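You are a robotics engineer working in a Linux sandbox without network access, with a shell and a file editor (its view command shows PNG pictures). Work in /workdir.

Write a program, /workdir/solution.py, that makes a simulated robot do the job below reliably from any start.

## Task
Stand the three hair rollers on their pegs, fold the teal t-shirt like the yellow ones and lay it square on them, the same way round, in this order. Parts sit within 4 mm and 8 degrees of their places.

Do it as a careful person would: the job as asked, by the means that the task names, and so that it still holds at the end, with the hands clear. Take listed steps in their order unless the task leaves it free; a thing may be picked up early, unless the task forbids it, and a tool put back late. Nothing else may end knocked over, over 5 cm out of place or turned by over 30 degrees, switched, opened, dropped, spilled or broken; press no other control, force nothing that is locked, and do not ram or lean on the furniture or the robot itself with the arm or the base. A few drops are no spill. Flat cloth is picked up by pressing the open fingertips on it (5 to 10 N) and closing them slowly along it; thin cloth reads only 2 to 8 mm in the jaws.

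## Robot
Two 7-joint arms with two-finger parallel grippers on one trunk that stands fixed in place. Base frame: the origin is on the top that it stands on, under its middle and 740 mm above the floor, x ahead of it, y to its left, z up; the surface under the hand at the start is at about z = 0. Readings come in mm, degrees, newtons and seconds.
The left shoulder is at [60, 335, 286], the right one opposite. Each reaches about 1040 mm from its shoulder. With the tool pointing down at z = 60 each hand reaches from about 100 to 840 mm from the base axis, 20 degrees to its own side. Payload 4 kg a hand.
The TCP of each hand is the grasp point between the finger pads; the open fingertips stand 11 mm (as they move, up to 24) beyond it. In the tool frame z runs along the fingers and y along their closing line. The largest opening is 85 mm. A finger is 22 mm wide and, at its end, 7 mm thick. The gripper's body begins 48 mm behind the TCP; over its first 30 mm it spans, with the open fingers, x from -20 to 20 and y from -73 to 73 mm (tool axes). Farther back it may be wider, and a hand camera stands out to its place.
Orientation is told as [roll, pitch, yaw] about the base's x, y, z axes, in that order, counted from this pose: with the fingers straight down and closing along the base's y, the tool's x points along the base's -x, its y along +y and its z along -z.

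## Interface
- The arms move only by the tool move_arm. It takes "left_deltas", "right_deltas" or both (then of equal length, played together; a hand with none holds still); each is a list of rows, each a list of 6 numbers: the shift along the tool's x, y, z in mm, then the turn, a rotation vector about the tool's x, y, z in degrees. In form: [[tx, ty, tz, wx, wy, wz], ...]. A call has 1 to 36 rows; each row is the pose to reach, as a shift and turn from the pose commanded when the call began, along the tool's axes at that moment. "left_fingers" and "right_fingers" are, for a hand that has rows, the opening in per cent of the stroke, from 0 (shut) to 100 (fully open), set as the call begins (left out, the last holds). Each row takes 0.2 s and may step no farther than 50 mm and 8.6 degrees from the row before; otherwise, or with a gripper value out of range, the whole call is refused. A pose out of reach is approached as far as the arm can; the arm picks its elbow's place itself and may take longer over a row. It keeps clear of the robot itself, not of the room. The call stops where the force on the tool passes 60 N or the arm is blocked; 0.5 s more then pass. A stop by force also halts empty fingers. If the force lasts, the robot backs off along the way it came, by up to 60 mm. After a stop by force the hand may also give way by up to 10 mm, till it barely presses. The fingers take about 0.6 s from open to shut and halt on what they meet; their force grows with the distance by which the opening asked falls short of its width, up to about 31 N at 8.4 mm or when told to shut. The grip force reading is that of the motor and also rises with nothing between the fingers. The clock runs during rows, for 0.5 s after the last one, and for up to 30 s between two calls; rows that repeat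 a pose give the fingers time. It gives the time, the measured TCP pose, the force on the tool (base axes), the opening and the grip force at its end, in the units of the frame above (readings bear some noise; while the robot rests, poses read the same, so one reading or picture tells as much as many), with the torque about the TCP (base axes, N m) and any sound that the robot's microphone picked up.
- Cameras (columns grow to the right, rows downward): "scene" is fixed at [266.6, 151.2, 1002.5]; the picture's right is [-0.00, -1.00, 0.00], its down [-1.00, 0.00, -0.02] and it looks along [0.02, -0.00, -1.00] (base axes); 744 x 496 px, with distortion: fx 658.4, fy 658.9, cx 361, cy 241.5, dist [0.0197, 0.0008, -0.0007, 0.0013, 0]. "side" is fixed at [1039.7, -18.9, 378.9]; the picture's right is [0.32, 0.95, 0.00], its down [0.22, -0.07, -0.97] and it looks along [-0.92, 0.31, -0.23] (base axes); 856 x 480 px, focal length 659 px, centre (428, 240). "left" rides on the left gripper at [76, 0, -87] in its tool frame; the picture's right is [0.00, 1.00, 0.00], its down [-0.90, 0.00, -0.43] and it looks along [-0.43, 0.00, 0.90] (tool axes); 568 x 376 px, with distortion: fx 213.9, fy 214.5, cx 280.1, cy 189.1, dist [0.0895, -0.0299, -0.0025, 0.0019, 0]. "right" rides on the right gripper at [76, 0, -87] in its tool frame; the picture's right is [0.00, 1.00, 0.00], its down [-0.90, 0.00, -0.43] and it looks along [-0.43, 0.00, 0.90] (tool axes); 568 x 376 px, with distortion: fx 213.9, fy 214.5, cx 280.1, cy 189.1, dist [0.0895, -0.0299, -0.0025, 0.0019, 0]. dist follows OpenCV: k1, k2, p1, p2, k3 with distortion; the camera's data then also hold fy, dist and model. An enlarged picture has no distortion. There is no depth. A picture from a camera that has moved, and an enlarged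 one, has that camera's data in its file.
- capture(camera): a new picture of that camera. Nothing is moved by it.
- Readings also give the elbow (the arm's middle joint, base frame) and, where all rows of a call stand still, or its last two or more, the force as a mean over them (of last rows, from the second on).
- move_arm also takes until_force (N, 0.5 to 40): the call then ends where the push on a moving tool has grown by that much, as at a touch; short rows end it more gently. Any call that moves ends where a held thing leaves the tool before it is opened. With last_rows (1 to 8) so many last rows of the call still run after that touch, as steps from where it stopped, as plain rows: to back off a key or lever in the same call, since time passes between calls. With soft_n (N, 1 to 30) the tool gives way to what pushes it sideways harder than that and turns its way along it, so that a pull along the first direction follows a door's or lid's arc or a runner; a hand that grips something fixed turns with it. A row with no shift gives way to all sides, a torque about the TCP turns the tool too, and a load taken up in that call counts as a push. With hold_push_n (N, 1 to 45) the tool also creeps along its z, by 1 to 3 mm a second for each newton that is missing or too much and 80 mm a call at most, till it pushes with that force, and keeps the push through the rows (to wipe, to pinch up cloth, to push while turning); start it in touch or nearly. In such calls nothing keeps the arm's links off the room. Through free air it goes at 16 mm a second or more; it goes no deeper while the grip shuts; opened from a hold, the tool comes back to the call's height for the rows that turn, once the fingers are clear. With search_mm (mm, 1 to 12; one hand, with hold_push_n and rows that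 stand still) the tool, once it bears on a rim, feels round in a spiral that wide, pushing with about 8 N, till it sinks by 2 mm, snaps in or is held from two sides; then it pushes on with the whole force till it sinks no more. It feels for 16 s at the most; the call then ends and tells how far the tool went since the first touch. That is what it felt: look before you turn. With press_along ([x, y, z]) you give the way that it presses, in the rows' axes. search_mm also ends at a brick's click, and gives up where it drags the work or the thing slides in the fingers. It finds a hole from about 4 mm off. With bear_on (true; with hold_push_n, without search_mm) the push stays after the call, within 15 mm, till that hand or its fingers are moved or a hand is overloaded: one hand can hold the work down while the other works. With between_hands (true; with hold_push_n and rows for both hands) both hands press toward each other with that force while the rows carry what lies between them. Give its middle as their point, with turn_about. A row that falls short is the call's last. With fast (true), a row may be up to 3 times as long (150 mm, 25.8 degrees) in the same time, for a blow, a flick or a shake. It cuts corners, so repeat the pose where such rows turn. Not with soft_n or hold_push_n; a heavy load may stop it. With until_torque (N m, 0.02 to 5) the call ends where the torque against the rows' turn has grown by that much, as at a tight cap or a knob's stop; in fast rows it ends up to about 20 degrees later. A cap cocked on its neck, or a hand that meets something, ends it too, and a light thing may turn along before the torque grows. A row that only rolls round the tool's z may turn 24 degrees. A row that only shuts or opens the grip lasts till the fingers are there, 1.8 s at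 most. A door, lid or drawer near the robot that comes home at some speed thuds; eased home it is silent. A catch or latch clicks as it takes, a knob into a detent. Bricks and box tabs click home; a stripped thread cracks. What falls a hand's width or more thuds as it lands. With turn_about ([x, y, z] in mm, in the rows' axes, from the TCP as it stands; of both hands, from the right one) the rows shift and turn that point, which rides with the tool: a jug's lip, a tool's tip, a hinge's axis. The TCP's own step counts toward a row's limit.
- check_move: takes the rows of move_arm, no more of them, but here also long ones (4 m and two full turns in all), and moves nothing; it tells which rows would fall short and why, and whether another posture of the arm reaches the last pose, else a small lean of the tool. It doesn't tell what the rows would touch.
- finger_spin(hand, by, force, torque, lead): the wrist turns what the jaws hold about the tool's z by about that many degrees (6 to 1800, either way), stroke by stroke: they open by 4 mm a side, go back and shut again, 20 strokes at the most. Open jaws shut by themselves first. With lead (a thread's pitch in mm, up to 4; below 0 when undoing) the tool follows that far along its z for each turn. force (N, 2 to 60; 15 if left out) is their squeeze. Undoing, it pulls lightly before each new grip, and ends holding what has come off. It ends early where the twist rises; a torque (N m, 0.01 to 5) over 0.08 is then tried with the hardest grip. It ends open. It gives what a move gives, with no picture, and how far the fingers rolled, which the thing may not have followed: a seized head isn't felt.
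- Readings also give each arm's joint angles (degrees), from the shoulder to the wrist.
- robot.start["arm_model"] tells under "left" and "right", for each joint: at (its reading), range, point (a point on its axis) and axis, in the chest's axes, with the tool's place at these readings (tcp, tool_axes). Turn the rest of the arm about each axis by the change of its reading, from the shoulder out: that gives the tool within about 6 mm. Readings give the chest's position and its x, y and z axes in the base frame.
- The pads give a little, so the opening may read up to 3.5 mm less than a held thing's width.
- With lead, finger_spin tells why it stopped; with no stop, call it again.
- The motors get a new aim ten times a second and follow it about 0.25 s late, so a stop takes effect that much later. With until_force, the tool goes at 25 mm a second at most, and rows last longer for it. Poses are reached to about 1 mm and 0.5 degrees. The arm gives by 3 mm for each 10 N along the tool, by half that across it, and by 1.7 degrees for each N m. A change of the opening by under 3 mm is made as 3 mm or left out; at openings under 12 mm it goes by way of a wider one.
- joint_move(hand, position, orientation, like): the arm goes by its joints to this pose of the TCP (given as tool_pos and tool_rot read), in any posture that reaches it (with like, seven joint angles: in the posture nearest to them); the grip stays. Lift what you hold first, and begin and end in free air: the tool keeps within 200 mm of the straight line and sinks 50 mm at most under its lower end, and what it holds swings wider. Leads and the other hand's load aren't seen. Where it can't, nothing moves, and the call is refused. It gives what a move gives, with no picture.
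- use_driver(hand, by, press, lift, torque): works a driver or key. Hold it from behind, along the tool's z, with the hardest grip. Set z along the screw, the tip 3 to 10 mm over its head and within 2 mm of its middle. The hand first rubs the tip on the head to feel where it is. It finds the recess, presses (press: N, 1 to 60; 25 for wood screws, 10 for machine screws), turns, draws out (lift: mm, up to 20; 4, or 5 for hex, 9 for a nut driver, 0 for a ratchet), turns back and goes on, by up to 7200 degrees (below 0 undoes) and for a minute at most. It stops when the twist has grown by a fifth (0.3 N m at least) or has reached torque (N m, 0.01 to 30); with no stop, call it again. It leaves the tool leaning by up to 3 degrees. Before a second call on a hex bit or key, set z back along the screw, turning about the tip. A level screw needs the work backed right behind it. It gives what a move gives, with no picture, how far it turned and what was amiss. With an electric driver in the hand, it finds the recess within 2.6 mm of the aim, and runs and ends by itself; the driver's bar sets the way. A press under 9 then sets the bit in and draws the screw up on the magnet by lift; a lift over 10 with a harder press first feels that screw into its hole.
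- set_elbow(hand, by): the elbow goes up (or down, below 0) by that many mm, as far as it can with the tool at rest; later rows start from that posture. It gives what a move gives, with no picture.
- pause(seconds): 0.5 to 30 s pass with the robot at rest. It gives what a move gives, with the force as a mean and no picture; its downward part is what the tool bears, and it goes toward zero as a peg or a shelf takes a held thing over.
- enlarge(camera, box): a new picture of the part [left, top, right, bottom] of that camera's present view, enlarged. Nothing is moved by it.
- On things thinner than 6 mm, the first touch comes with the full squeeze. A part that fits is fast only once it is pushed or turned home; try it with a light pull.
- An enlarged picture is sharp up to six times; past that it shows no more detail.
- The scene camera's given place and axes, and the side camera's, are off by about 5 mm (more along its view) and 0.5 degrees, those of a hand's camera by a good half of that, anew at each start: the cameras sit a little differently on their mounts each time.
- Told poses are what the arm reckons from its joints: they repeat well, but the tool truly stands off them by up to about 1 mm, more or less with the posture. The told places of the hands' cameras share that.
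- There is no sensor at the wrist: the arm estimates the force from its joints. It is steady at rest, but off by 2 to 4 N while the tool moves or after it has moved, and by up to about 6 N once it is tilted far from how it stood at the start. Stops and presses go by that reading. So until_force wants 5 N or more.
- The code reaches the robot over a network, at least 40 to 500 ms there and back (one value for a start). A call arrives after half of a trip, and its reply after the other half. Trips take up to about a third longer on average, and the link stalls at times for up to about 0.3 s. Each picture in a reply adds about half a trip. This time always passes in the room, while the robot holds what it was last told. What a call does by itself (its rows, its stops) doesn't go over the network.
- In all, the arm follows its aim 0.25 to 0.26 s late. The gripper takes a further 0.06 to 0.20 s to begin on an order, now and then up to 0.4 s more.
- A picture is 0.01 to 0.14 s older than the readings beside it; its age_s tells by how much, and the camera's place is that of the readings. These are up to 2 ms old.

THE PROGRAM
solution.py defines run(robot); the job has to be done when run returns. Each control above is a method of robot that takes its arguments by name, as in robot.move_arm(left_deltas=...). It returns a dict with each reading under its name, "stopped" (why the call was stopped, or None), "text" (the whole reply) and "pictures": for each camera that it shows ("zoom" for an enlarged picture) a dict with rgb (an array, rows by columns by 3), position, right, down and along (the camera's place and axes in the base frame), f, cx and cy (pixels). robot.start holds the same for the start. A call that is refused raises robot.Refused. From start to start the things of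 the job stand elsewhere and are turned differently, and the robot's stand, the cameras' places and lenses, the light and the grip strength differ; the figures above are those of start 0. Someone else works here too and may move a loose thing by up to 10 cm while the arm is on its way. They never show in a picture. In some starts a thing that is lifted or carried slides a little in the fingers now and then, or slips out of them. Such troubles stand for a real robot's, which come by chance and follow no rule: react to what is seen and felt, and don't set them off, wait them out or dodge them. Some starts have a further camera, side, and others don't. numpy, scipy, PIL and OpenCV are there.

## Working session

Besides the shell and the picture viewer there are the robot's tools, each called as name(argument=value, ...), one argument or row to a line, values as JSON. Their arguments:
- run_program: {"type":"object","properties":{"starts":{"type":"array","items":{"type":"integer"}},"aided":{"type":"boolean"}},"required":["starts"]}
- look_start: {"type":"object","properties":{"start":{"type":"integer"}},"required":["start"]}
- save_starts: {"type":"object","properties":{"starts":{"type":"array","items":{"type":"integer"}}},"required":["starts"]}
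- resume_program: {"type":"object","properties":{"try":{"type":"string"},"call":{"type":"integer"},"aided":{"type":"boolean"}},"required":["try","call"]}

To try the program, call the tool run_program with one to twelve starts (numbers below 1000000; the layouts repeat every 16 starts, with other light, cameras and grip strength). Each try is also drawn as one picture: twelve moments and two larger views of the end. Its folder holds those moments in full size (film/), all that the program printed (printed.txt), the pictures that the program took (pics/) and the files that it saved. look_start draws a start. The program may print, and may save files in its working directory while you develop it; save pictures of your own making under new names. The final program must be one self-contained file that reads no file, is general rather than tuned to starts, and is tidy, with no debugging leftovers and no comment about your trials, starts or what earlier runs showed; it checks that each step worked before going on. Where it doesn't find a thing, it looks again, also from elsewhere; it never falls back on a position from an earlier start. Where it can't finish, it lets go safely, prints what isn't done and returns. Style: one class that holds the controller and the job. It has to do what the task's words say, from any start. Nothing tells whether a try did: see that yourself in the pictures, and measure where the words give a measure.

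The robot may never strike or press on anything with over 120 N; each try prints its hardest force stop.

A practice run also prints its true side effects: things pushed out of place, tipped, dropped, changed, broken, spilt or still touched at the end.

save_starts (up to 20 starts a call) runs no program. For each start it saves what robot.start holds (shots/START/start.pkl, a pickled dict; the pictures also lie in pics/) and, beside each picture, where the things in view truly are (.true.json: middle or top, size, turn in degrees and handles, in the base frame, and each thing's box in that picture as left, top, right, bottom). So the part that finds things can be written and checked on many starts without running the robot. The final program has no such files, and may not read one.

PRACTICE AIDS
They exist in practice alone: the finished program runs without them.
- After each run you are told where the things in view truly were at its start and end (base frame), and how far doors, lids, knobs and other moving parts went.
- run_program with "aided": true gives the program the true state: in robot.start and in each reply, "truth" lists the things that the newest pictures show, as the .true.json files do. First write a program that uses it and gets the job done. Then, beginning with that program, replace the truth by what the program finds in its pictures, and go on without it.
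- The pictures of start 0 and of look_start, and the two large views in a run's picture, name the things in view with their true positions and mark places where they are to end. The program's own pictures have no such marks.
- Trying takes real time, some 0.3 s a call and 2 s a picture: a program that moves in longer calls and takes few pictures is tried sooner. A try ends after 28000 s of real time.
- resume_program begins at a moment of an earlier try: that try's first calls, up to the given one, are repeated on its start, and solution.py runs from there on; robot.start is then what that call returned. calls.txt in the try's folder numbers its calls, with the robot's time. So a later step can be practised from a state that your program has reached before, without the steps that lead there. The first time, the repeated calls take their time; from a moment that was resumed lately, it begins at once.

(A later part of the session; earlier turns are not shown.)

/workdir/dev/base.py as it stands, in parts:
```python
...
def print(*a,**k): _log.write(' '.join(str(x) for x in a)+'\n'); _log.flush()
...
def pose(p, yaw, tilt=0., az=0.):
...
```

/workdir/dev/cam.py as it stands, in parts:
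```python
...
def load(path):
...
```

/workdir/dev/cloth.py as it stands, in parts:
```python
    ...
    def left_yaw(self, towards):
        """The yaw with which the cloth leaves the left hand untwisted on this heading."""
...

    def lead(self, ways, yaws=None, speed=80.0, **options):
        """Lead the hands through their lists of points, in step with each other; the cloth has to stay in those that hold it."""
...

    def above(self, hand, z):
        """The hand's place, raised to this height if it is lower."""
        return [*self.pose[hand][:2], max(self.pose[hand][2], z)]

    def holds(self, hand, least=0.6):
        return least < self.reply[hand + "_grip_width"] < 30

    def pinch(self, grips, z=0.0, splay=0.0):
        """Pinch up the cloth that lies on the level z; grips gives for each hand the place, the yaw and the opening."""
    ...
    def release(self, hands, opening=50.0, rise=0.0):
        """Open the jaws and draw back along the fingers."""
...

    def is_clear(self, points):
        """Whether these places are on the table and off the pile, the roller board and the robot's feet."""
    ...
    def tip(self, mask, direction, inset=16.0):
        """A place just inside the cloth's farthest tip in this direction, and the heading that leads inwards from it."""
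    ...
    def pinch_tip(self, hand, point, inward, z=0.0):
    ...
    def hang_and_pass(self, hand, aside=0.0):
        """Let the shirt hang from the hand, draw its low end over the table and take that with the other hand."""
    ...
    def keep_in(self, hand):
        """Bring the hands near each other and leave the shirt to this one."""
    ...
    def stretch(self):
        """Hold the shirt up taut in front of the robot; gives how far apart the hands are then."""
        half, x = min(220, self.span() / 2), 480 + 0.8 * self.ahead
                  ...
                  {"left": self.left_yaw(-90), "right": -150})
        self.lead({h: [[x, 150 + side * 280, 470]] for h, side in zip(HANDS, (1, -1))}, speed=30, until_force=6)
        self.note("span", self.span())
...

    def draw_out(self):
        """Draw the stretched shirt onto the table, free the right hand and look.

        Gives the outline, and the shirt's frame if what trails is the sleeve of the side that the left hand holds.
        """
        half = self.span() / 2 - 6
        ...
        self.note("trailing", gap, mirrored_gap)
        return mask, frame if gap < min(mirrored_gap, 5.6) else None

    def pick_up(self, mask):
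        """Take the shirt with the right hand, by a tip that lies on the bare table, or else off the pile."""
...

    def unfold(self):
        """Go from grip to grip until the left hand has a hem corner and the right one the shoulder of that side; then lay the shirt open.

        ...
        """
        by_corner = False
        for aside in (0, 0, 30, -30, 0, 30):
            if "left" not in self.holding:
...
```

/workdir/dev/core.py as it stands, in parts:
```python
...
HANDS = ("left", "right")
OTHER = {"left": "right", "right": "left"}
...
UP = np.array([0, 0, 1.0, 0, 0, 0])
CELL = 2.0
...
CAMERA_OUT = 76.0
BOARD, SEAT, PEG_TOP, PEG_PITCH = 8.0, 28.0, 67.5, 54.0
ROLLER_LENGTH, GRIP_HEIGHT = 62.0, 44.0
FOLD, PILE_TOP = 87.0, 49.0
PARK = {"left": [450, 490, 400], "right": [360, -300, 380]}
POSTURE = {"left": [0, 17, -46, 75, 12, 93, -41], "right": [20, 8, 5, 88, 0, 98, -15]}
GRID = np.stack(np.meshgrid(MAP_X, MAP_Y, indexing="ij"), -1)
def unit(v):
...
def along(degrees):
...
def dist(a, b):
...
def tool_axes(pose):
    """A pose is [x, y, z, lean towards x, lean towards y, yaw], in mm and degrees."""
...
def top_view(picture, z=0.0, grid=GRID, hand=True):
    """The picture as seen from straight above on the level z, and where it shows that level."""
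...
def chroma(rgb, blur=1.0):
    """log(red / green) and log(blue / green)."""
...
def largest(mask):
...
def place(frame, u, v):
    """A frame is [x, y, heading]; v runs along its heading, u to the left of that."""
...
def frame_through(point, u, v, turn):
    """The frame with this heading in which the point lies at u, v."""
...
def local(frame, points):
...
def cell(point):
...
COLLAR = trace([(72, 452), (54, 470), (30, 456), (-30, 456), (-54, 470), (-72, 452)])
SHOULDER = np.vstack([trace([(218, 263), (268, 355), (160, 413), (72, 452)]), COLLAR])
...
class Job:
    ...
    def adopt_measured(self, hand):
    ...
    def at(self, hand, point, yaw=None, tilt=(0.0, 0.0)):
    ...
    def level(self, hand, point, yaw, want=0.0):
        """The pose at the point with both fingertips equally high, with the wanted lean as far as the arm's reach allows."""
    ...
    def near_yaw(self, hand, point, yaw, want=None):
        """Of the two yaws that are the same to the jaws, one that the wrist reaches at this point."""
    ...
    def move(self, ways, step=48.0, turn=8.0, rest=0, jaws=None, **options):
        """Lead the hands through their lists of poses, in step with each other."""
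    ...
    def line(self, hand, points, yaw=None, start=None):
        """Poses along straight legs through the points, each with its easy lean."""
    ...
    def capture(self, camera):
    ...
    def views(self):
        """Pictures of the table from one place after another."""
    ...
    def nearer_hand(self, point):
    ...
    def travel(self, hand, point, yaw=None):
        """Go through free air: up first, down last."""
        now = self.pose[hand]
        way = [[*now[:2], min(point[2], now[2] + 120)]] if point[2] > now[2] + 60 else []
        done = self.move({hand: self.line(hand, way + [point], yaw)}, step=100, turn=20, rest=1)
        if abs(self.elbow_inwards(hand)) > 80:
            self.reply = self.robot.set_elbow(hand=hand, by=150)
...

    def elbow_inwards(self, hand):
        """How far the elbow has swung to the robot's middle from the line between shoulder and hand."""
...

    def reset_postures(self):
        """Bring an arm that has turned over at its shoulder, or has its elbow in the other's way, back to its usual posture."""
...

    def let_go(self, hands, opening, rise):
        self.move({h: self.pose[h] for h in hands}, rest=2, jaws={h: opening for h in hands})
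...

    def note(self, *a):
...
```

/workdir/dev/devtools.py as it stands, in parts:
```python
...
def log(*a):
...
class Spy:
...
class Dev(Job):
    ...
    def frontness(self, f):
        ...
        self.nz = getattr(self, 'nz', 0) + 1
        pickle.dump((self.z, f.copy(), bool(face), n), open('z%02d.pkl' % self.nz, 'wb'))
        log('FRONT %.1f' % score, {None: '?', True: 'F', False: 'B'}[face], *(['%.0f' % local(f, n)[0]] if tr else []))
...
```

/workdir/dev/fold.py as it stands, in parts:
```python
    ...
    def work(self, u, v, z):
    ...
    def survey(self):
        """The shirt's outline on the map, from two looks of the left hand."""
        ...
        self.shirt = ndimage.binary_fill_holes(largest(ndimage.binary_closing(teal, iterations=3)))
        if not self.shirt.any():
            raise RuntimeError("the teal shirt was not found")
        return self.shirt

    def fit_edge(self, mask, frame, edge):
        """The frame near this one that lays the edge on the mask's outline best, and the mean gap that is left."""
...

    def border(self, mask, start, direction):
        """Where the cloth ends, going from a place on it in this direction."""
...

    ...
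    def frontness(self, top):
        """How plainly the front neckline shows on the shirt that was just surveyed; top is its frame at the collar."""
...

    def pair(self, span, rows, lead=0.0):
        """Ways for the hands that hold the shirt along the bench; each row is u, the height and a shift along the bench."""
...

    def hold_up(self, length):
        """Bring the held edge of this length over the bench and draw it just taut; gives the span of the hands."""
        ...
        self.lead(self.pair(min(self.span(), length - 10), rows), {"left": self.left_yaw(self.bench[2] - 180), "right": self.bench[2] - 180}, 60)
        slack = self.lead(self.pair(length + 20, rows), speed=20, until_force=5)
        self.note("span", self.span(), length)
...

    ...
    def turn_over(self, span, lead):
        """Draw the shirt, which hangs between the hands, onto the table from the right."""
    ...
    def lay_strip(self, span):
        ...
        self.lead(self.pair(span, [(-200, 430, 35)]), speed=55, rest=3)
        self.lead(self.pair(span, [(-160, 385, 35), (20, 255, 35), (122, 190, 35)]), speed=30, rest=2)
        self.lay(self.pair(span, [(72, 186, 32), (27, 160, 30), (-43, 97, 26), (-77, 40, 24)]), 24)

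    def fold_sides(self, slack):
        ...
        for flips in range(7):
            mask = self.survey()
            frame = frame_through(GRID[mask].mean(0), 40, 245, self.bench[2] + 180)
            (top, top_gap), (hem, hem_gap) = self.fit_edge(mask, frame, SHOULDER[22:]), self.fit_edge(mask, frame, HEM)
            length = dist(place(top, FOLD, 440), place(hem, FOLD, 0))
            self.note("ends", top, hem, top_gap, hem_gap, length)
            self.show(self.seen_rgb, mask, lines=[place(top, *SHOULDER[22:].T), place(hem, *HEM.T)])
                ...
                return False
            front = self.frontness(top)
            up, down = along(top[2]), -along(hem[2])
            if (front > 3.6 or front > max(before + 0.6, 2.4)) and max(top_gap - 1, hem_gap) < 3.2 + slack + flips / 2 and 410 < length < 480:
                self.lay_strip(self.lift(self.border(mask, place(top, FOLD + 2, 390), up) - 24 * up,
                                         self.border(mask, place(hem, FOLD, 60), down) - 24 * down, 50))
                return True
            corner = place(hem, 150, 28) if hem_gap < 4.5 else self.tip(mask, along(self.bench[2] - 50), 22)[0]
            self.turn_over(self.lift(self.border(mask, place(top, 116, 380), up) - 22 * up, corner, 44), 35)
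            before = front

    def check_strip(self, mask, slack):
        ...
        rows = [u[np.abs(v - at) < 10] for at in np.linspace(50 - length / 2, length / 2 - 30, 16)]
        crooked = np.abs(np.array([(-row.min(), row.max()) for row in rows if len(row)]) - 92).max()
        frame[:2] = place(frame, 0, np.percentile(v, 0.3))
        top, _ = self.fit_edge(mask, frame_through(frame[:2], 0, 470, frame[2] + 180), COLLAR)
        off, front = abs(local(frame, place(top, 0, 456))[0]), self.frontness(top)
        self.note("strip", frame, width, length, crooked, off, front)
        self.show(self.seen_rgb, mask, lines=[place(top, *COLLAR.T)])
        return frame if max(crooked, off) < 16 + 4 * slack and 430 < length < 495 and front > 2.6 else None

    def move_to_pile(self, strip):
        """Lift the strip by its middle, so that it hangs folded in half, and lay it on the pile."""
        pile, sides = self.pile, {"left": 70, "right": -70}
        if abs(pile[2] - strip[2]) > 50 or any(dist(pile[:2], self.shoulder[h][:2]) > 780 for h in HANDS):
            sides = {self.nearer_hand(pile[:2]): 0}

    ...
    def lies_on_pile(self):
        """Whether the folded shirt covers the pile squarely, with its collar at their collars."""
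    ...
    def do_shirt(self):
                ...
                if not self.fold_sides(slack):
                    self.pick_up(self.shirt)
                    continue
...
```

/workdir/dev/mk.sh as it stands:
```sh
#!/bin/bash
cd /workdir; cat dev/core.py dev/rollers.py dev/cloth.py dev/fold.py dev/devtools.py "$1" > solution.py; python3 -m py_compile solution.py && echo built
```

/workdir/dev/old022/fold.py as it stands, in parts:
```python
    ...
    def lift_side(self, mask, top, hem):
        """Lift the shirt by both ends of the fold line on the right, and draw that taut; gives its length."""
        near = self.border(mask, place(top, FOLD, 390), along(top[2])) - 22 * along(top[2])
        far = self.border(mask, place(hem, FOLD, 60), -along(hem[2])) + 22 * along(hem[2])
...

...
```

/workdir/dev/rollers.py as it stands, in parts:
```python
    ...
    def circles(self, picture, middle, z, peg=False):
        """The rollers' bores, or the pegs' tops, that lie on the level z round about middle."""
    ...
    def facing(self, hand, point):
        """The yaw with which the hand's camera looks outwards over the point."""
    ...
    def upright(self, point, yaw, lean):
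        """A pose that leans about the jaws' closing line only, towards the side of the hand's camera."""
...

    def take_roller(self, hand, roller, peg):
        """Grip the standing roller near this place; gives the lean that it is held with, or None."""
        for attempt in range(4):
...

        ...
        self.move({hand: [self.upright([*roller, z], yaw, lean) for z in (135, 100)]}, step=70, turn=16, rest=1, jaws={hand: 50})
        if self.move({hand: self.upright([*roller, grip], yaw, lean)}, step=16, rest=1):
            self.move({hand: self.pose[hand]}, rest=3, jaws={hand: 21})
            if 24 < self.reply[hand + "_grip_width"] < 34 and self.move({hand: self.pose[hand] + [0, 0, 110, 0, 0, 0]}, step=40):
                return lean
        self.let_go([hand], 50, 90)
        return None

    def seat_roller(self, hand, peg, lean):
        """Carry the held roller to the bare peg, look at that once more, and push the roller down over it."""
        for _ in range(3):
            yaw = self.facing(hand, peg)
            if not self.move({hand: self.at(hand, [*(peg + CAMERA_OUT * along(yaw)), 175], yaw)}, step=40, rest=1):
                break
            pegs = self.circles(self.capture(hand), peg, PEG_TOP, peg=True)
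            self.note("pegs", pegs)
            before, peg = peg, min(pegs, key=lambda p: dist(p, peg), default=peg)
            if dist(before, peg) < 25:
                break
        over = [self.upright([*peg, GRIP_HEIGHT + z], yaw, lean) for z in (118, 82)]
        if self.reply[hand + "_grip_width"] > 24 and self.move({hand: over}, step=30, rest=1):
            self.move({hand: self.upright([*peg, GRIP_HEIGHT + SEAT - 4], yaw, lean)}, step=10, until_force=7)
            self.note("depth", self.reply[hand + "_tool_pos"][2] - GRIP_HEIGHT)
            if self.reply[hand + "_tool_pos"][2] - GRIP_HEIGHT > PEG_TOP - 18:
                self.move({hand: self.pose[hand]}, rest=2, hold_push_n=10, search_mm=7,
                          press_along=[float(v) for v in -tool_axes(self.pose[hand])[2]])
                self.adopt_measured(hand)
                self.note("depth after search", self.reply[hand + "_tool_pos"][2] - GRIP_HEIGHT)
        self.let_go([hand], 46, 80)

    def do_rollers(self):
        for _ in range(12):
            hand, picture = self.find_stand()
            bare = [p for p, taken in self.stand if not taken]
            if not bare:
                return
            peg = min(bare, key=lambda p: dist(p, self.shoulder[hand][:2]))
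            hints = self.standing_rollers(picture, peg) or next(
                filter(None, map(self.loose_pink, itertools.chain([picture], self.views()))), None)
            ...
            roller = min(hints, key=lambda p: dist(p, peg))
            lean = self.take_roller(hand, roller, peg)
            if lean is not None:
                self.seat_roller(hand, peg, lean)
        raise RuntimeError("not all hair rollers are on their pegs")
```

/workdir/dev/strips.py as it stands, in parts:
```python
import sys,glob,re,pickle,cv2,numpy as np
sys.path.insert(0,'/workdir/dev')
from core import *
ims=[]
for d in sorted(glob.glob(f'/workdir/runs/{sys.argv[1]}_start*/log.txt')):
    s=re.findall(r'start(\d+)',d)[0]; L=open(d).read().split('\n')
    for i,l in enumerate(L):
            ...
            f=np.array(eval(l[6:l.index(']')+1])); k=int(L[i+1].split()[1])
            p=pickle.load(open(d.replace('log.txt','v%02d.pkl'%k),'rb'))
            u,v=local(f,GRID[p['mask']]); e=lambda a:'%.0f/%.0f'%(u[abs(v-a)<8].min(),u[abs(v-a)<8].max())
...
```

View /tmp/b.png

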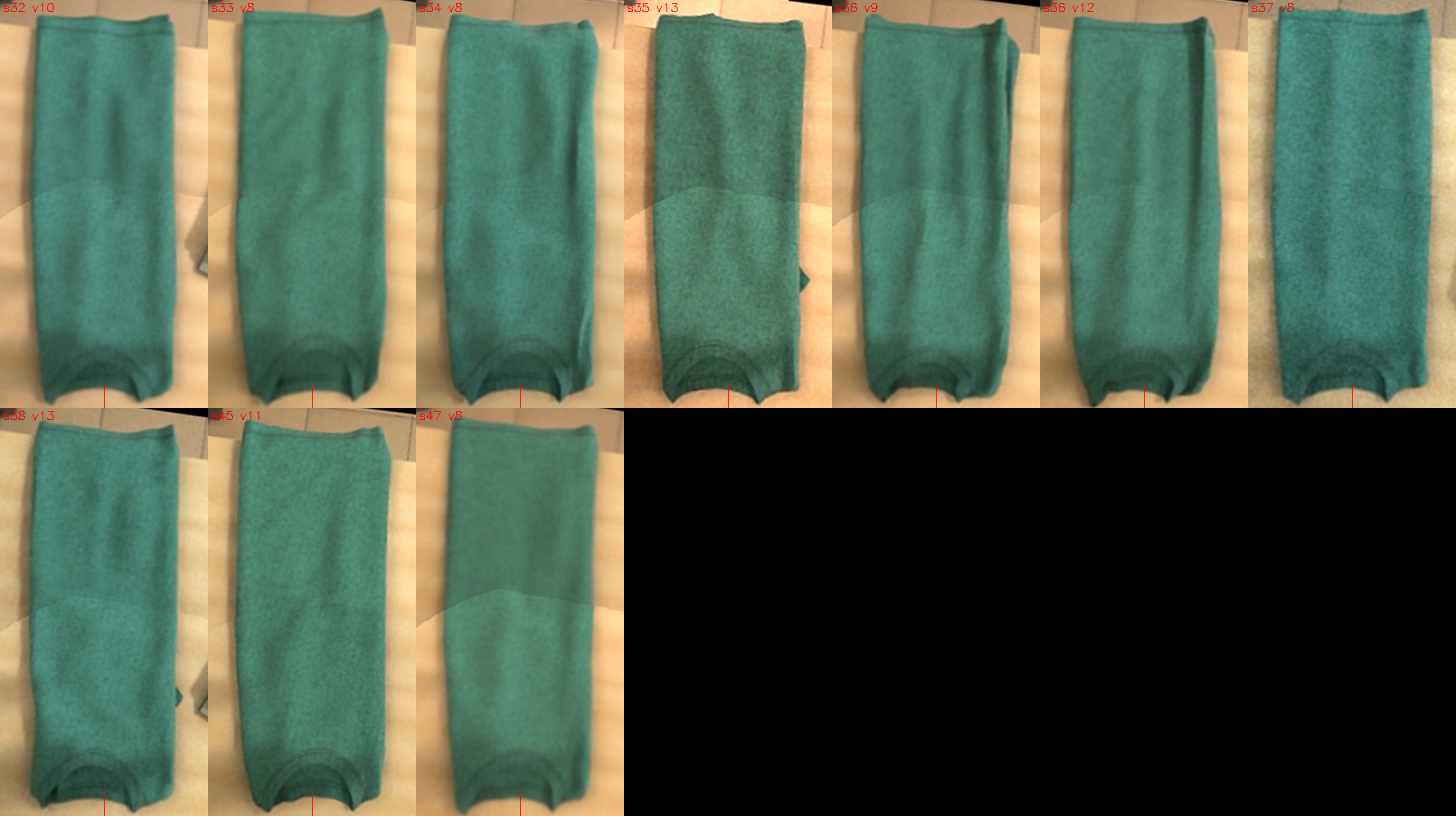

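```bash
cd /workdir; cat > dev/zooms.py <<'E'
import sys,glob,re,pickle,cv2,numpy as np
sys.path.insert(0,'/workdir/dev')
from core import *
ims=[]
for d in sorted(glob.glob(f'/workdir/runs/{sys.argv[1]}_start*/log.txt')):
    s=re.findall(r'start(\d+)',d)[0]; L=[l for l in open(d) if l.startswith(('FRONT','strip'))]; k=0
    for i,l in enumerate(L):
        if l.startswith('FRONT'):
            k+=1
            if not(i+2<len(L) and L[i+2].startswith('strip')): continue
            z,f,face,n=pickle.load(open(d.replace('log.txt','z%02d.pkl'%k),'rb'))
            g=place(f,*np.meshgrid(np.arange(-130,130,.8),np.arange(340,500,.8)))
            im=top_view(z,4,g,hand=False)[0][...,::-1].astype(np.float32)
            im=np.ascontiguousarray(np.clip(im*(130/np.percentile(im[40:100,100:220,1],70)),0,255).astype(np.uint8))
            px=lambda u,v:(int((u+130)/.8),int((v-340)/.8))
            cv2.line(im,px(0,470),px(0,500),(0,0,255),1); cv2.circle(im,px(*local(f,n)),3,(255,0,255),-1)
            for p in SHOULDER[22:]: cv2.circle(im,px(*p),1,(0,255,255),-1)
            cv2.putText(im,f's{s} z{k} {l[6:].strip()}',(3,14),0,0.5,(0,0,255),1); ims.append(im)
while len(ims)%4: ims.append(ims[0]*0)
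cv2.imwrite('/tmp/b.png',np.vstack([np.hstack(ims[i:i+4]) for i in range(0,len(ims),4)]))
E
python3 dev/zooms.py 025
```

```text
(no output)
```

View /tmp/b.png

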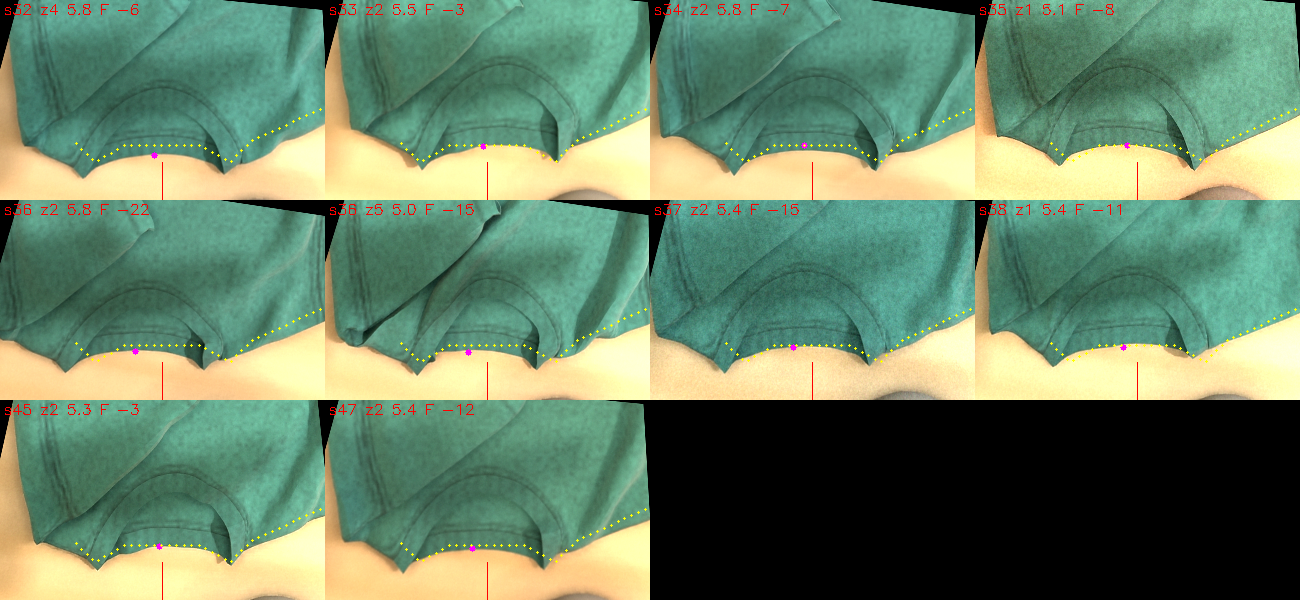

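```bash
cd /workdir; ls runs/025_start45/film; python3 - <<'E'
import cv2,glob,numpy as np
ims=[]
for s in (32,33,34,37,38,45,47):
    fs=sorted(glob.glob(f'/workdir/runs/025_start{s}/pics/*side*.png'))
    if not fs: continue
    im=cv2.imread(fs[-1]).astype(np.float32); 
    c=np.log(im[...,2]+3)-np.log(im[...,1]+3); m=c<-0.25
    m=cv2.morphologyEx(m.astype(np.uint8),cv2.MORPH_OPEN,np.ones((7,7)))>0
    ys,xs=np.nonzero(m); x=int(np.clip(xs.mean()-150,0,556)); y=int(np.clip(ys.mean()-80,0,300))
    im=im[y:y+180,x:x+300]; im=np.clip(im*170/np.percentile(im[...,1],85),0,255).astype(np.uint8)
    im=cv2.resize(im,None,fx=1.5,fy=1.5,interpolation=cv2.INTER_CUBIC); cv2.putText(im,f's{s}',(3,14),0,0.5,(0,0,255),1); ims.append(im)
while len(ims)%3: ims.append(ims[0]*0)
cv2.imwrite('/tmp/a.png',np.vstack([np.hstack(ims[i:i+3]) for i in range(0,len(ims),3)]))
E
```

```text
00_0s.png
01_12s.png
02_37s.png
03_55s.png
04_75s.png
05_99s.png
06_119s.png
07_149s.png
08_169s.png
09_201s.png
10_253s.png
11_291s.png
```

View /tmp/a.png

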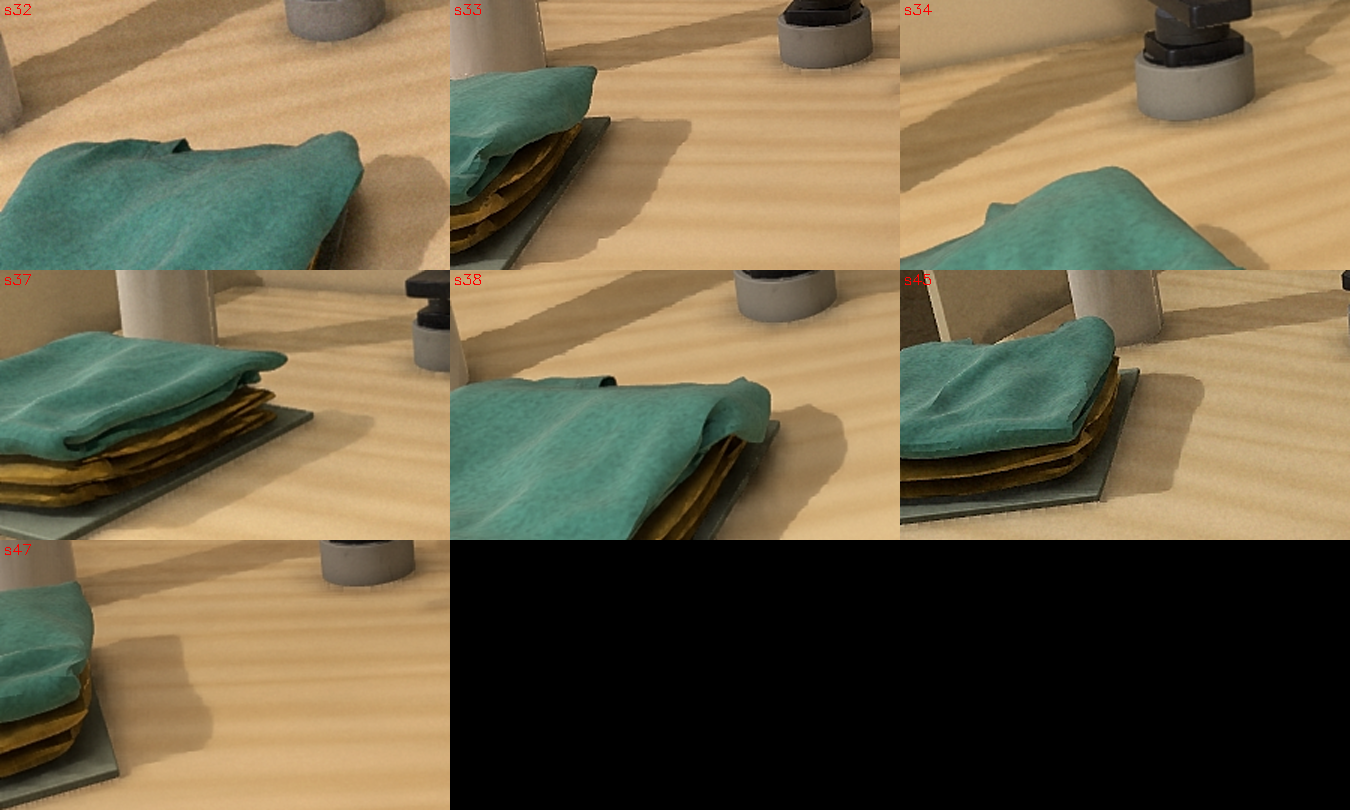

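View /workdir/runs/025_start45/film.png

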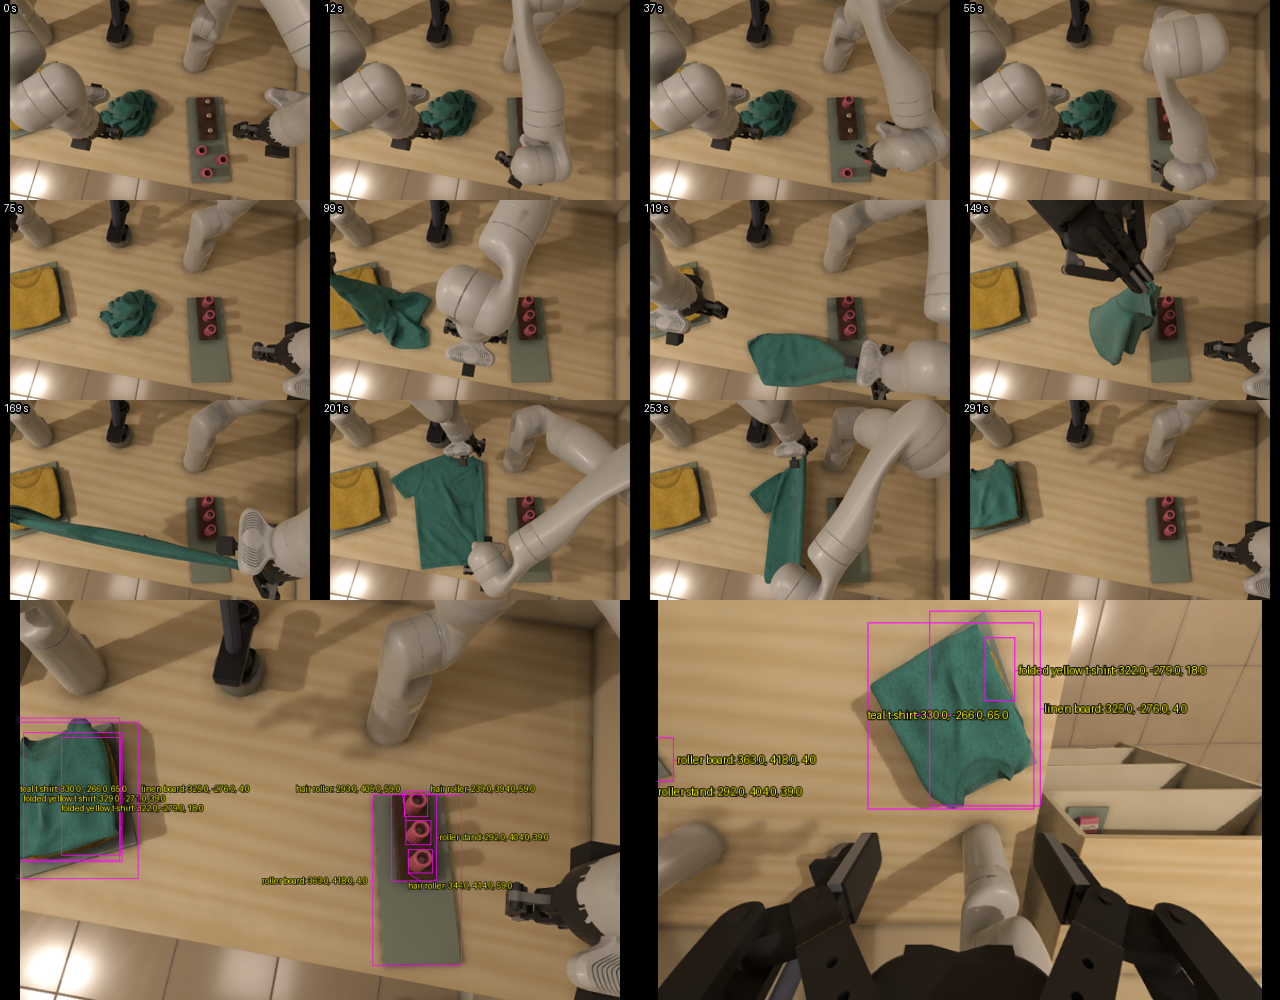

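```bash
cd /workdir; cat > dev/t4.py <<'E'
import sys,glob,re,pickle,cv2,numpy as np
sys.path.insert(0,'/workdir/dev')
from core import *
for d in sorted(glob.glob(f'/workdir/runs/025_start*/log.txt')):
    s=re.findall(r'start(\d+)',d)[0]; L=open(d).read().split('\n'); k=0; view=0; out=[]
    for i,l in enumerate(L):
        if l.startswith('view'): view=int(l.split()[1])
        if l.startswith('FRONT'):
            k+=1; strip=L[i+1].startswith('strip')
            z,f,face,n=pickle.load(open(d.replace('log.txt','z%02d.pkl'%k),'rb'))
            if not face: continue
            mask=pickle.load(open(d.replace('log.txt','v%02d.pkl'%(view+strip)),'rb'))['mask']
            u,v=np.meshgrid(np.arange(-90,91.),np.arange(425,500.))
            rgb,seen=top_view(z,4,place(f,u,v),hand=False)
            res=[]
            for teal in (chroma(rgb)[...,0]<-0.1, mask[cell(place(f,u,v))]):
                edge=ndimage.gaussian_filter1d(teal.argmin(0).astype(float),2)
                a,b=edge[:65].argmax()-90, edge[116:].argmax()+26
                res.append('%d,%d>%.0f'%(a,b,(a+b)/2))
            out.append(('S ' if strip else '')+' '.join(res)+' true %.0f'%local(f,n)[0])
    print(s,' | '.join(out))
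E
python3 dev/t4.py; grep -l "" runs/0*/log.txt | wc -l; for f in runs/0*/log.txt; do awk -v f=$f '/^pegs/{ if (prev ~ / w(0|1|2[0-3])\.[0-9] /) print f, prev } /^#.*move/{prev=$0}' $f; done | cut -c1-150 | head
```

```text
32 -55,58>2 -54,58>2 true 3 | -63,49>-7 -63,49>-7 true -6 | S -60,52>-4 -60,53>-4 true -4
33 -52,55>2 -53,54>0 true -3 | S -57,52>-2 -56,52>-2 true -6
34 -63,49>-7 -62,50>-6 true -7 | S -59,52>-4 -57,53>-2 true -3
35 -63,45>-9 -61,46>-8 true -8 | S -55,52>-2 -53,53>0 true -1
36 -78,33>-22 -73,34>-20 true -22 | S -50,44>-3 -48,49>0 true -8 | -57,39>-9 -53,42>-6 true -15 | S -61,32>-14 -55,35>-10 true -20
37 -71,45>-13 -72,43>-14 true -15 | S -55,57>1 -57,55>-1 true -1
38 -67,44>-12 -67,43>-12 true -11 | S -60,54>-3 -60,53>-4 true -3
39 
41 
45 -52,54>1 -51,54>2 true -3 | S -53,53>0 -53,53>0 true -0
47 -68,44>-12 -64,46>-9 true -12 | S -61,50>-6 -59,54>-2 true -4
56 
107
```

```bash
cd /workdir; python3 - <<'E'
def sub(f,a,b):
    s=open(f).read(); assert s.count(a)==1,(f,a,s.count(a)); open(f,'w').write(s.replace(a,b))
def between(f,a,b,new):
    s=open(f).read(); i=s.index(a); j=s.index(b,i) if b else len(s); open(f,'w').write(s[:i]+new+s[j:])
C,R,K,F=('dev/%s.py'%n for n in ('core','rollers','cloth','fold'))
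sub(C,'''        """Go through free air: up first, down last."""
        now = self.pose[hand]
''','''        """Go through free air: up first, down last."""
        if dist(self.pose[OTHER[hand]][:2], point[:2]) < 340:
            self.park(OTHER[hand])
        now = self.pose[hand]
''')
between(C,'    def reset_postures','    def let_go','''    def park(self, hand):
        """Take the empty hand out of the way, with the arm in its usual posture."""
        if self.pose[hand][2] < 240:
            self.move({hand: self.line(hand, [self.above(hand, 250)])})
        try:
            self.reply = self.robot.joint_move(hand=hand, position=PARK[hand], orientation=[0, 0, 180], like=POSTURE[hand])
            self.adopt_measured(hand)
        except self.robot.Refused:
            self.move({hand: self.line(hand, [PARK[hand]], -180)})

    def reset_postures(self):
        """Park an arm that has turned over at its shoulder or has its elbow in the other's way."""
        for hand in HANDS:
            angles = self.reply[hand + "_joint angles"]
            if abs(angles[0] - POSTURE[hand][0]) > 65 and angles[1] < 0 or self.elbow_inwards(hand) > 70:
                self.park(hand)

    def above(self, hand, z):
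        """The hand's place, raised to this height if it is lower."""
        return [*self.pose[hand][:2], max(self.pose[hand][2], z)]

''')
between(K,'    def above(','    def holds','')
# rollers
sub(R,'gives the lean that it is held with, or None.','gives the pose that it was gripped in, or None.')
sub(R,'''        if self.move({hand: self.upright([*roller, grip], yaw, lean)}, step=16, rest=1):
            self.move({hand: self.pose[hand]}, rest=3, jaws={hand: 21})
            if 24 < self.reply[hand + "_grip_width"] < 34 and self.move({hand: self.pose[hand] + [0, 0, 110, 0, 0, 0]}, step=40):
                return lean
''','''        home = self.upright([*roller, grip], yaw, lean)
        if self.move({hand: home}, step=16, rest=1):
            self.move({hand: home}, rest=3, jaws={hand: 21})
            if self.has_roller(hand):
                self.move({hand: home + 110 * UP}, step=40)
                return home
''')
sub(R,'''    def take_roller(''','''    def has_roller(self, hand):
        return 24 < self.reply[hand + "_grip_width"] < 34

    def take_roller(''')
between(R,'    def seat_roller','    def do_rollers','''    def seat_roller(self, hand, peg, lean):
        """Carry the held roller to the bare peg, look at that once more, and push the roller down over it; gives whether it went on."""
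        def on_peg():
            return self.reply[hand + "_tool_pos"][2] - GRIP_HEIGHT < PEG_TOP - 18

        for _ in range(3):
            yaw = self.facing(hand, peg)
            if not self.move({hand: self.at(hand, [*(peg + CAMERA_OUT * along(yaw)), 175], yaw)}, step=40, rest=1):
                return False
            pegs = self.circles(self.capture(hand), peg, PEG_TOP, peg=True)
            self.note("pegs", pegs)
            before, peg = peg, min(pegs, key=lambda p: dist(p, peg), default=peg)
            if dist(before, peg) < 25:
                break
        if not self.has_roller(hand) or not self.move({hand: [self.upright([*peg, GRIP_HEIGHT + z], yaw, lean) for z in (118, 82)]}, step=30, rest=1):
            return False
        self.move({hand: self.upright([*peg, GRIP_HEIGHT + SEAT - 4], yaw, lean)}, step=10, until_force=7)
        self.note("depth", self.reply[hand + "_tool_pos"][2] - GRIP_HEIGHT)
        if not on_peg():
            self.move({hand: self.pose[hand]}, rest=2, hold_push_n=10, search_mm=7,
                      press_along=[float(v) for v in -tool_axes(self.pose[hand])[2]])
            self.adopt_measured(hand)
            self.note("depth after search", self.reply[hand + "_tool_pos"][2] - GRIP_HEIGHT)
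        return on_peg()

    def set_roller_down(self, hand, pose):
        self.move({hand: [np.r_[self.above(hand, 165), self.pose[hand][3:]], pose + 110 * UP, pose + 25 * UP]}, step=40)
        self.move({hand: pose - 6 * UP}, step=8, until_force=6)

''')
sub(R,'''            lean = self.take_roller(hand, roller, peg)
            if lean is not None:
                self.seat_roller(hand, peg, lean)
''','''            home = self.take_roller(hand, roller, peg)
            if home is None:
                continue
            if not self.seat_roller(hand, peg, np.hypot(*home[3:5])) and self.has_roller(hand):
                self.set_roller_down(hand, home)
            self.let_go([hand], 46, 80)
''')
# unfolding
sub(K,'speed=30, until_force=6)','speed=2.5, until_force=6)')
sub(F,'speed=20, until_force=5)','speed=2.5, until_force=5)')
sub(K,'''        Gives the outline, and the shirt's frame if what trails is the sleeve of the side that the left hand holds.
''','''        Gives the outline, the frame of the sleeve that trails, and on which side of the shirt that is: 1 for the side
        that the left hand holds at the hem, -1 if the left hand holds a sleeve, 0 if no sleeve is plain to see.
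''')
sub(K,'''        return mask, frame if gap < min(mirrored_gap, 5.6) else None
''','''        return mask, frame, 1 if gap < min(mirrored_gap, 5.6) else -1 if mirrored_gap < min(gap, 6.5) else 0
''')
between(K,'    def pick_up','    def unfold','''    def pick_up(self):
        """Take the shirt by a tip that lies on the bare table, or else off the pile."""
        for mask in itertools.chain([self.shirt], (largest(self.mask(picture, "teal", 4.0)) for picture in self.views())):
            points = GRID[mask & self.is_clear(GRID)]
            if len(points) > 600:
                self.lead({"left": [PARK["left"]]}, {"left": -180}, 110)
                return self.pinch_tip("right", *self.tip(mask, unit(max(points - GRID[mask].mean(0), key=np.linalg.norm)), 20))
            if mask[cell(self.pile[:2])]:
                break
        return self.pinch_tip(self.nearer_hand(self.pile[:2]), place(self.pile, 0, 50), self.pile[2], PILE_TOP + 12)

''')
between(K,'        by_corner = False\n',None,'''        by_corners = False
        for aside in (0, 0, 0, 30, -30, 0, 30, -30):
            if "left" not in self.holding:
                self.hang_and_pass("right", aside)
                if not by_corners:
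                    self.keep_in("left")
            passed_back = "right" not in self.holding
            if passed_back:
                self.hang_and_pass("left", aside)
            by_corners = self.stretch() > 500
            if not by_corners:
                self.keep_in("right" if passed_back else "left")
                continue
            mask, frame, side = self.draw_out()
            if side == 1:
                shoulder = self.border(mask, place(frame, 114, 380), along(frame[2])) - 22 * along(frame[2])
                if self.pinch({"right": (shoulder, frame[2], 38)}):
                    self.lead({"left": [[240 + self.ahead, 280, 300], [430, 300, 430]], "right": [self.above("right", 200), [340, -10, 430]]},
                              {"left": self.left_yaw(-110), "right": -110}, 60)
                    return self.turn_over(self.hold_up(402), 40)
            elif (side or passed_back) and self.pinch_tip("right", *self.tip(mask, along(-25))):
                self.release(["left"], 70)
        raise RuntimeError("the shirt's corners were not found")
''')
# folding
sub(F,'''        if not self.shirt.any():
            raise RuntimeError("the teal shirt was not found")
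''','')
sub(F,'''    def border(''','''    def centred(self, mask, top):
        """The shirt's frame, shifted so that its middle line runs between the two tips of the collar."""
        patch = mask[cell(place(top, *np.meshgrid(np.arange(-90, 91), np.arange(425, 500))))]
        edge = ndimage.gaussian_filter1d(patch.argmin(0).astype(float), 2)
        return np.r_[place(top, (edge[:65].argmax() - 90 + edge[116:].argmax() + 26) / 2, 0), top[2]]

    def border(''')
between(F,'    def pair(','    def hold_up','''    def pair(self, span, rows, lead=0.0, taper=1.0):
        """Ways for the hands that hold the shirt along the bench; each row is u, the height and a shift along the bench.

        The left hand, at the hem, goes ahead by lead; taper shrinks its arc over the far fold.
        """
        return {"left": [self.work(100 + taper * (u - 100) + lead, 250 + span / 2 + out, taper * z) for u, z, out in rows],
                "right": [self.work(u, 250 - span / 2 + out, z) for u, z, out in rows]}

''')
sub(F,'(122, 190, 35)]), speed=30','(122, 190, 35)], taper=0.96), speed=30')
sub(F,'(-77, 40, 24)]), 24)','(-77, 40, 24)], taper=0.96), 24)')
sub(F,'''            mask = self.survey()
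            frame = frame_through(''','''            mask = self.survey()
            if mask.sum() * CELL ** 2 < 70000:
                return False
            frame = frame_through(''')
sub(F,'''            front = self.frontness(top)
            up, down''','''            top = self.centred(mask, top)
            front = self.frontness(top)
            up, down''')
sub(F,'place(top, FOLD + 2, 390)','place(top, FOLD, 390)')
sub(F,'place(hem, FOLD, 60)','place(hem, FOLD - 4, 60)')
sub(F,'place(top, 116, 380)','place(top, 120, 380)')
sub(F,'if len(row)]) - 92)','if len(row)]) - 88)')
sub(F,'''        top, _ = self.fit_edge(mask, frame_through(frame[:2], 0, 470, frame[2] + 180), COLLAR)
''','''        top = self.centred(mask, frame_through(frame[:2], 0, 470, frame[2] + 180))
''')
sub(F,'max(crooked, off) < 16 + 4 * slack','max(crooked, off) < 15 + 4 * slack')
sub(F,'''        pile, sides = self.pile, {"left": 70, "right": -70}
''','''        pile = frame_through(place(self.pile, 0, 105), 0, 105, self.pile[2] + 2)  # the far flap spreads more than the near one
        sides = {"left": 69, "right": -69}
''')
sub(F,'self.pick_up(self.shirt)','self.pick_up()')
sub(F,'''                mask = self.survey()
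                self.capture("side")  # DEV
''','''                mask = self.survey()
                if not mask.any():
                    continue
                self.capture("side")  # DEV
''')
E
cat > dev/x7.py <<'E'

def run(robot):
    j = Dev(Spy(robot))
    try:
        j.robot.cap = 250
        j.reset_postures(); j.do_rollers(); log('ROLLERS %.0f' % j.robot.t); j.robot.cap = j.robot.t + 270
        j.do_shirt()
        j.capture('side'); log('END', j.robot.truth)
        pickle.dump(j.end_zoom, open('end.pkl', 'wb'))
        if j.robot.cap - j.robot.t > 40:
            h = j.nearer_hand(j.pile[:2]); way = []
            for u in (-72, 72):
                p = place(j.pile, u, -70); y = j.near_yaw(h, p, j.pile[2] + 90, -230)
                way += [j.level(h, [*p, z], y) for z in (135, 86, 86, 135)]
            j.move({h: way[0]}, step=100, turn=20, jaws={h: 55}); j.move({h: way[1:]}, step=25)
            j.lies_on_pile(); log('PAT', j.robot.truth); pickle.dump(j.end_zoom, open('pat.pkl', 'wb')); j.capture('side')
    except (RuntimeError, TimeoutError) as e:
        log('FAILED', e); print(e)
E
dev/mk.sh dev/x7.py; python3 - <<'E'
import pickle,glob,numpy as np,re
for d in sorted(glob.glob('/workdir/runs/025_start*/log.txt')):
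    L=open(d).read().split('\n'); out=[]
    for i,l in enumerate(L):
        if l.startswith('ends'):
            k=int(L[i+1].split()[1]); out.append(int(pickle.load(open(d.replace('log.txt','v%02d.pkl'%k),'rb'))['mask'].sum()*4/1000))
    print(d[-16:-8],out)
E
```

```text
built
_start32 [27, 111, 131, 133, 143]
_start33 [26, 142, 149]
_start34 [26, 131, 145]
_start35 [30, 137]
_start36 [27, 127, 145, 123, 142]
_start37 [31, 146, 151]
_start38 [28, 144]
_start39 [26]
_start41 [26]
_start45 [26, 127, 146]
_start47 [30, 140, 146]
_start56 []
```

```bash
cd /workdir; python3 - <<'E'
def between(f,a,b,new):
    s=open(f).read(); i=s.index(a); j=s.index(b,i) if b else len(s); open(f,'w').write(s[:i]+new+s[j:])
between('dev/cloth.py','    def pick_up','    def unfold','''    def pick_up(self):
        """Take the shirt off the pile, or by a tip that lies on the bare table."""
        for mask in itertools.chain([self.shirt], (largest(self.mask(picture, "teal", 4.0)) for picture in self.views())):
            if mask[cell(self.pile[:2])]:
                hand, grip = self.nearer_hand(self.pile[:2]), (self.pile[:2], self.pile[2], PILE_TOP + 10)
                break
            points = GRID[mask & self.is_clear(GRID)]
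            if len(points) > 600:
                grip = self.tip(mask, unit(max(points - GRID[mask].mean(0), key=np.linalg.norm)), 20)
                hand = "left" if grip[0][0] < 200 and grip[0][1] > 60 else "right"
                break
        else:
            raise RuntimeError("the teal shirt was not found")
        self.lead({OTHER[hand]: [PARK[OTHER[hand]]]}, {OTHER[hand]: -180}, 110)
        self.pinch_tip(hand, *grip)

''')
E
dev/mk.sh dev/x7.py; python3 dev/sheet.py 024 1,2 8 1.2 2
```

```text
built
```

View /workdir/runs/024_start8/film.png

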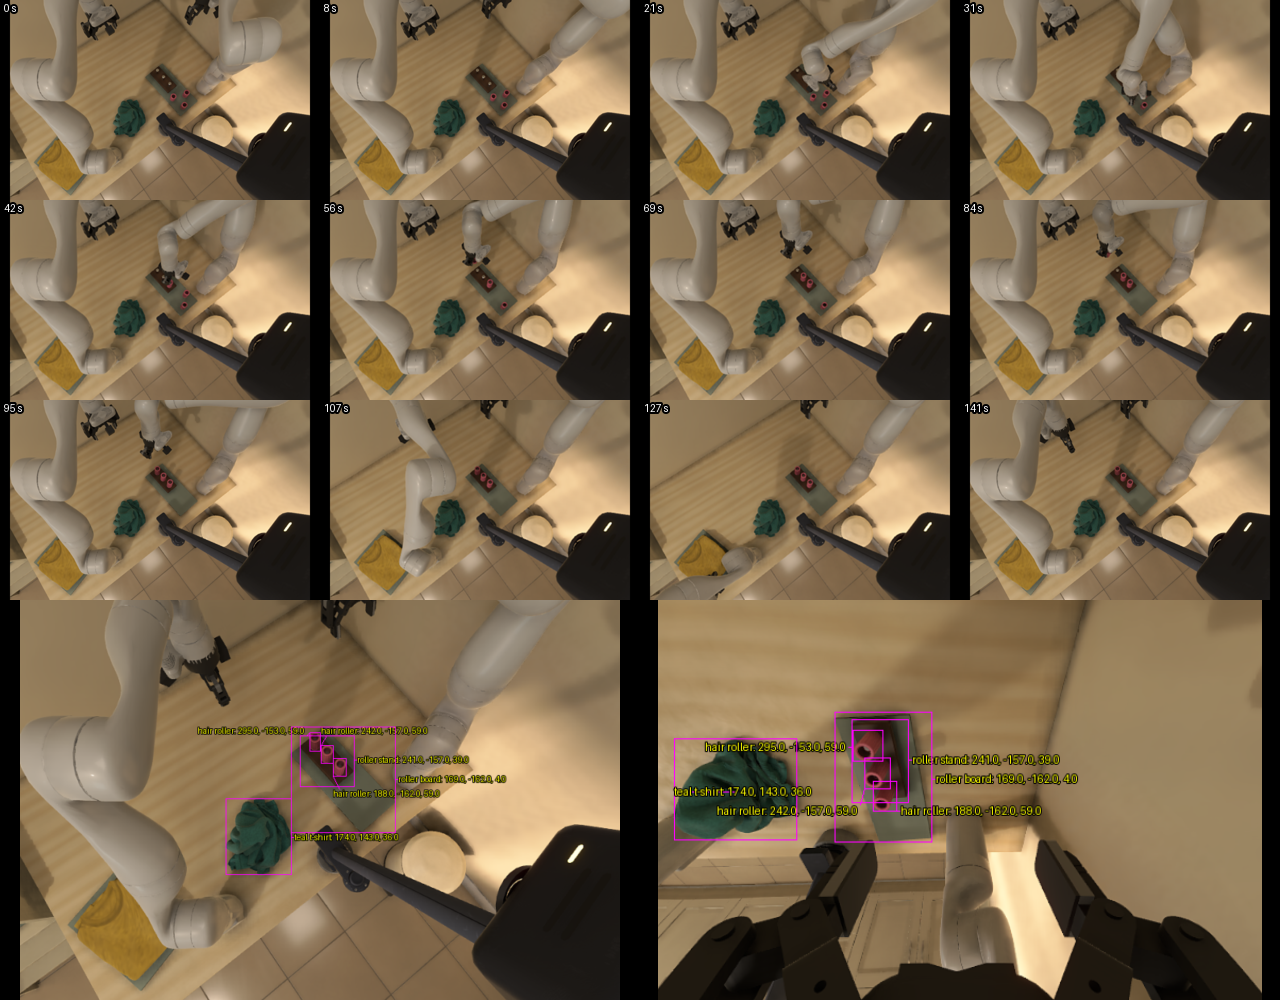

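View /workdir/runs/024_start8/v02.png

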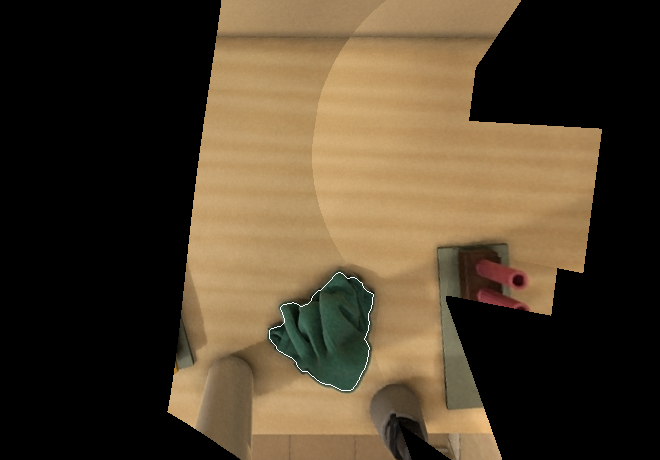

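```bash
cd /workdir; ls runs/024_start8/pics | grep png | tail -12; cat shots/8/pics/000_scene.json | head -c 600; echo; cat shots/8/pics/000_side.json | head -c 600; python3 - <<'E'
import cv2,glob,numpy as np
fs=sorted(glob.glob('/workdir/runs/024_start8/pics/*left.png'))
ims=[cv2.imread(f) for f in ['/workdir/shots/8/pics/000_left.png','/workdir/shots/8/pics/000_right.png',fs[-2],fs[-1]]]
s=cv2.imread('/workdir/shots/8/pics/000_side.png'); c=cv2.imread('/workdir/shots/8/pics/000_scene.png')
top=np.vstack([np.hstack(ims[:2]),np.hstack(ims[2:])])
b=np.hstack([cv2.resize(x,(568,340)) if x is not None else np.zeros((340,568,3),np.uint8) for x in (s,c)])
cv2.imwrite('/tmp/a.png',np.vstack([top,b]))
E
```

```text
072_right.png
073_scene.png
075_left.png
076_zoom.png
080_left.png
083_left.png
085_left.png
091_side.png
097_side.png
100_left.png
104_left.png
106_left.png
{"position": [-20.5, 107.5, 1013.9], "right": [-0.6039, -0.7971, 0.0], "down": [-0.7706, 0.5839, -0.2555], "along": [0.2036, -0.1543, -0.9668], "f": 434.0, "cx": 361.0, "cy": 241.5, "fy": 434.4, "dist": [0.0197, 0.0008, -0.0007, 0.0013, 0], "model": "radial", "age_s": 0.062}
{"position": [499.2, 686.5, 383.9], "right": [-0.8845, 0.4665, 0.0], "down": [0.1148, 0.2177, -0.9692], "along": [-0.4521, -0.8573, -0.2461], "f": 659.4, "cx": 428.0, "cy": 240.0, "age_s": 0.045}
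```

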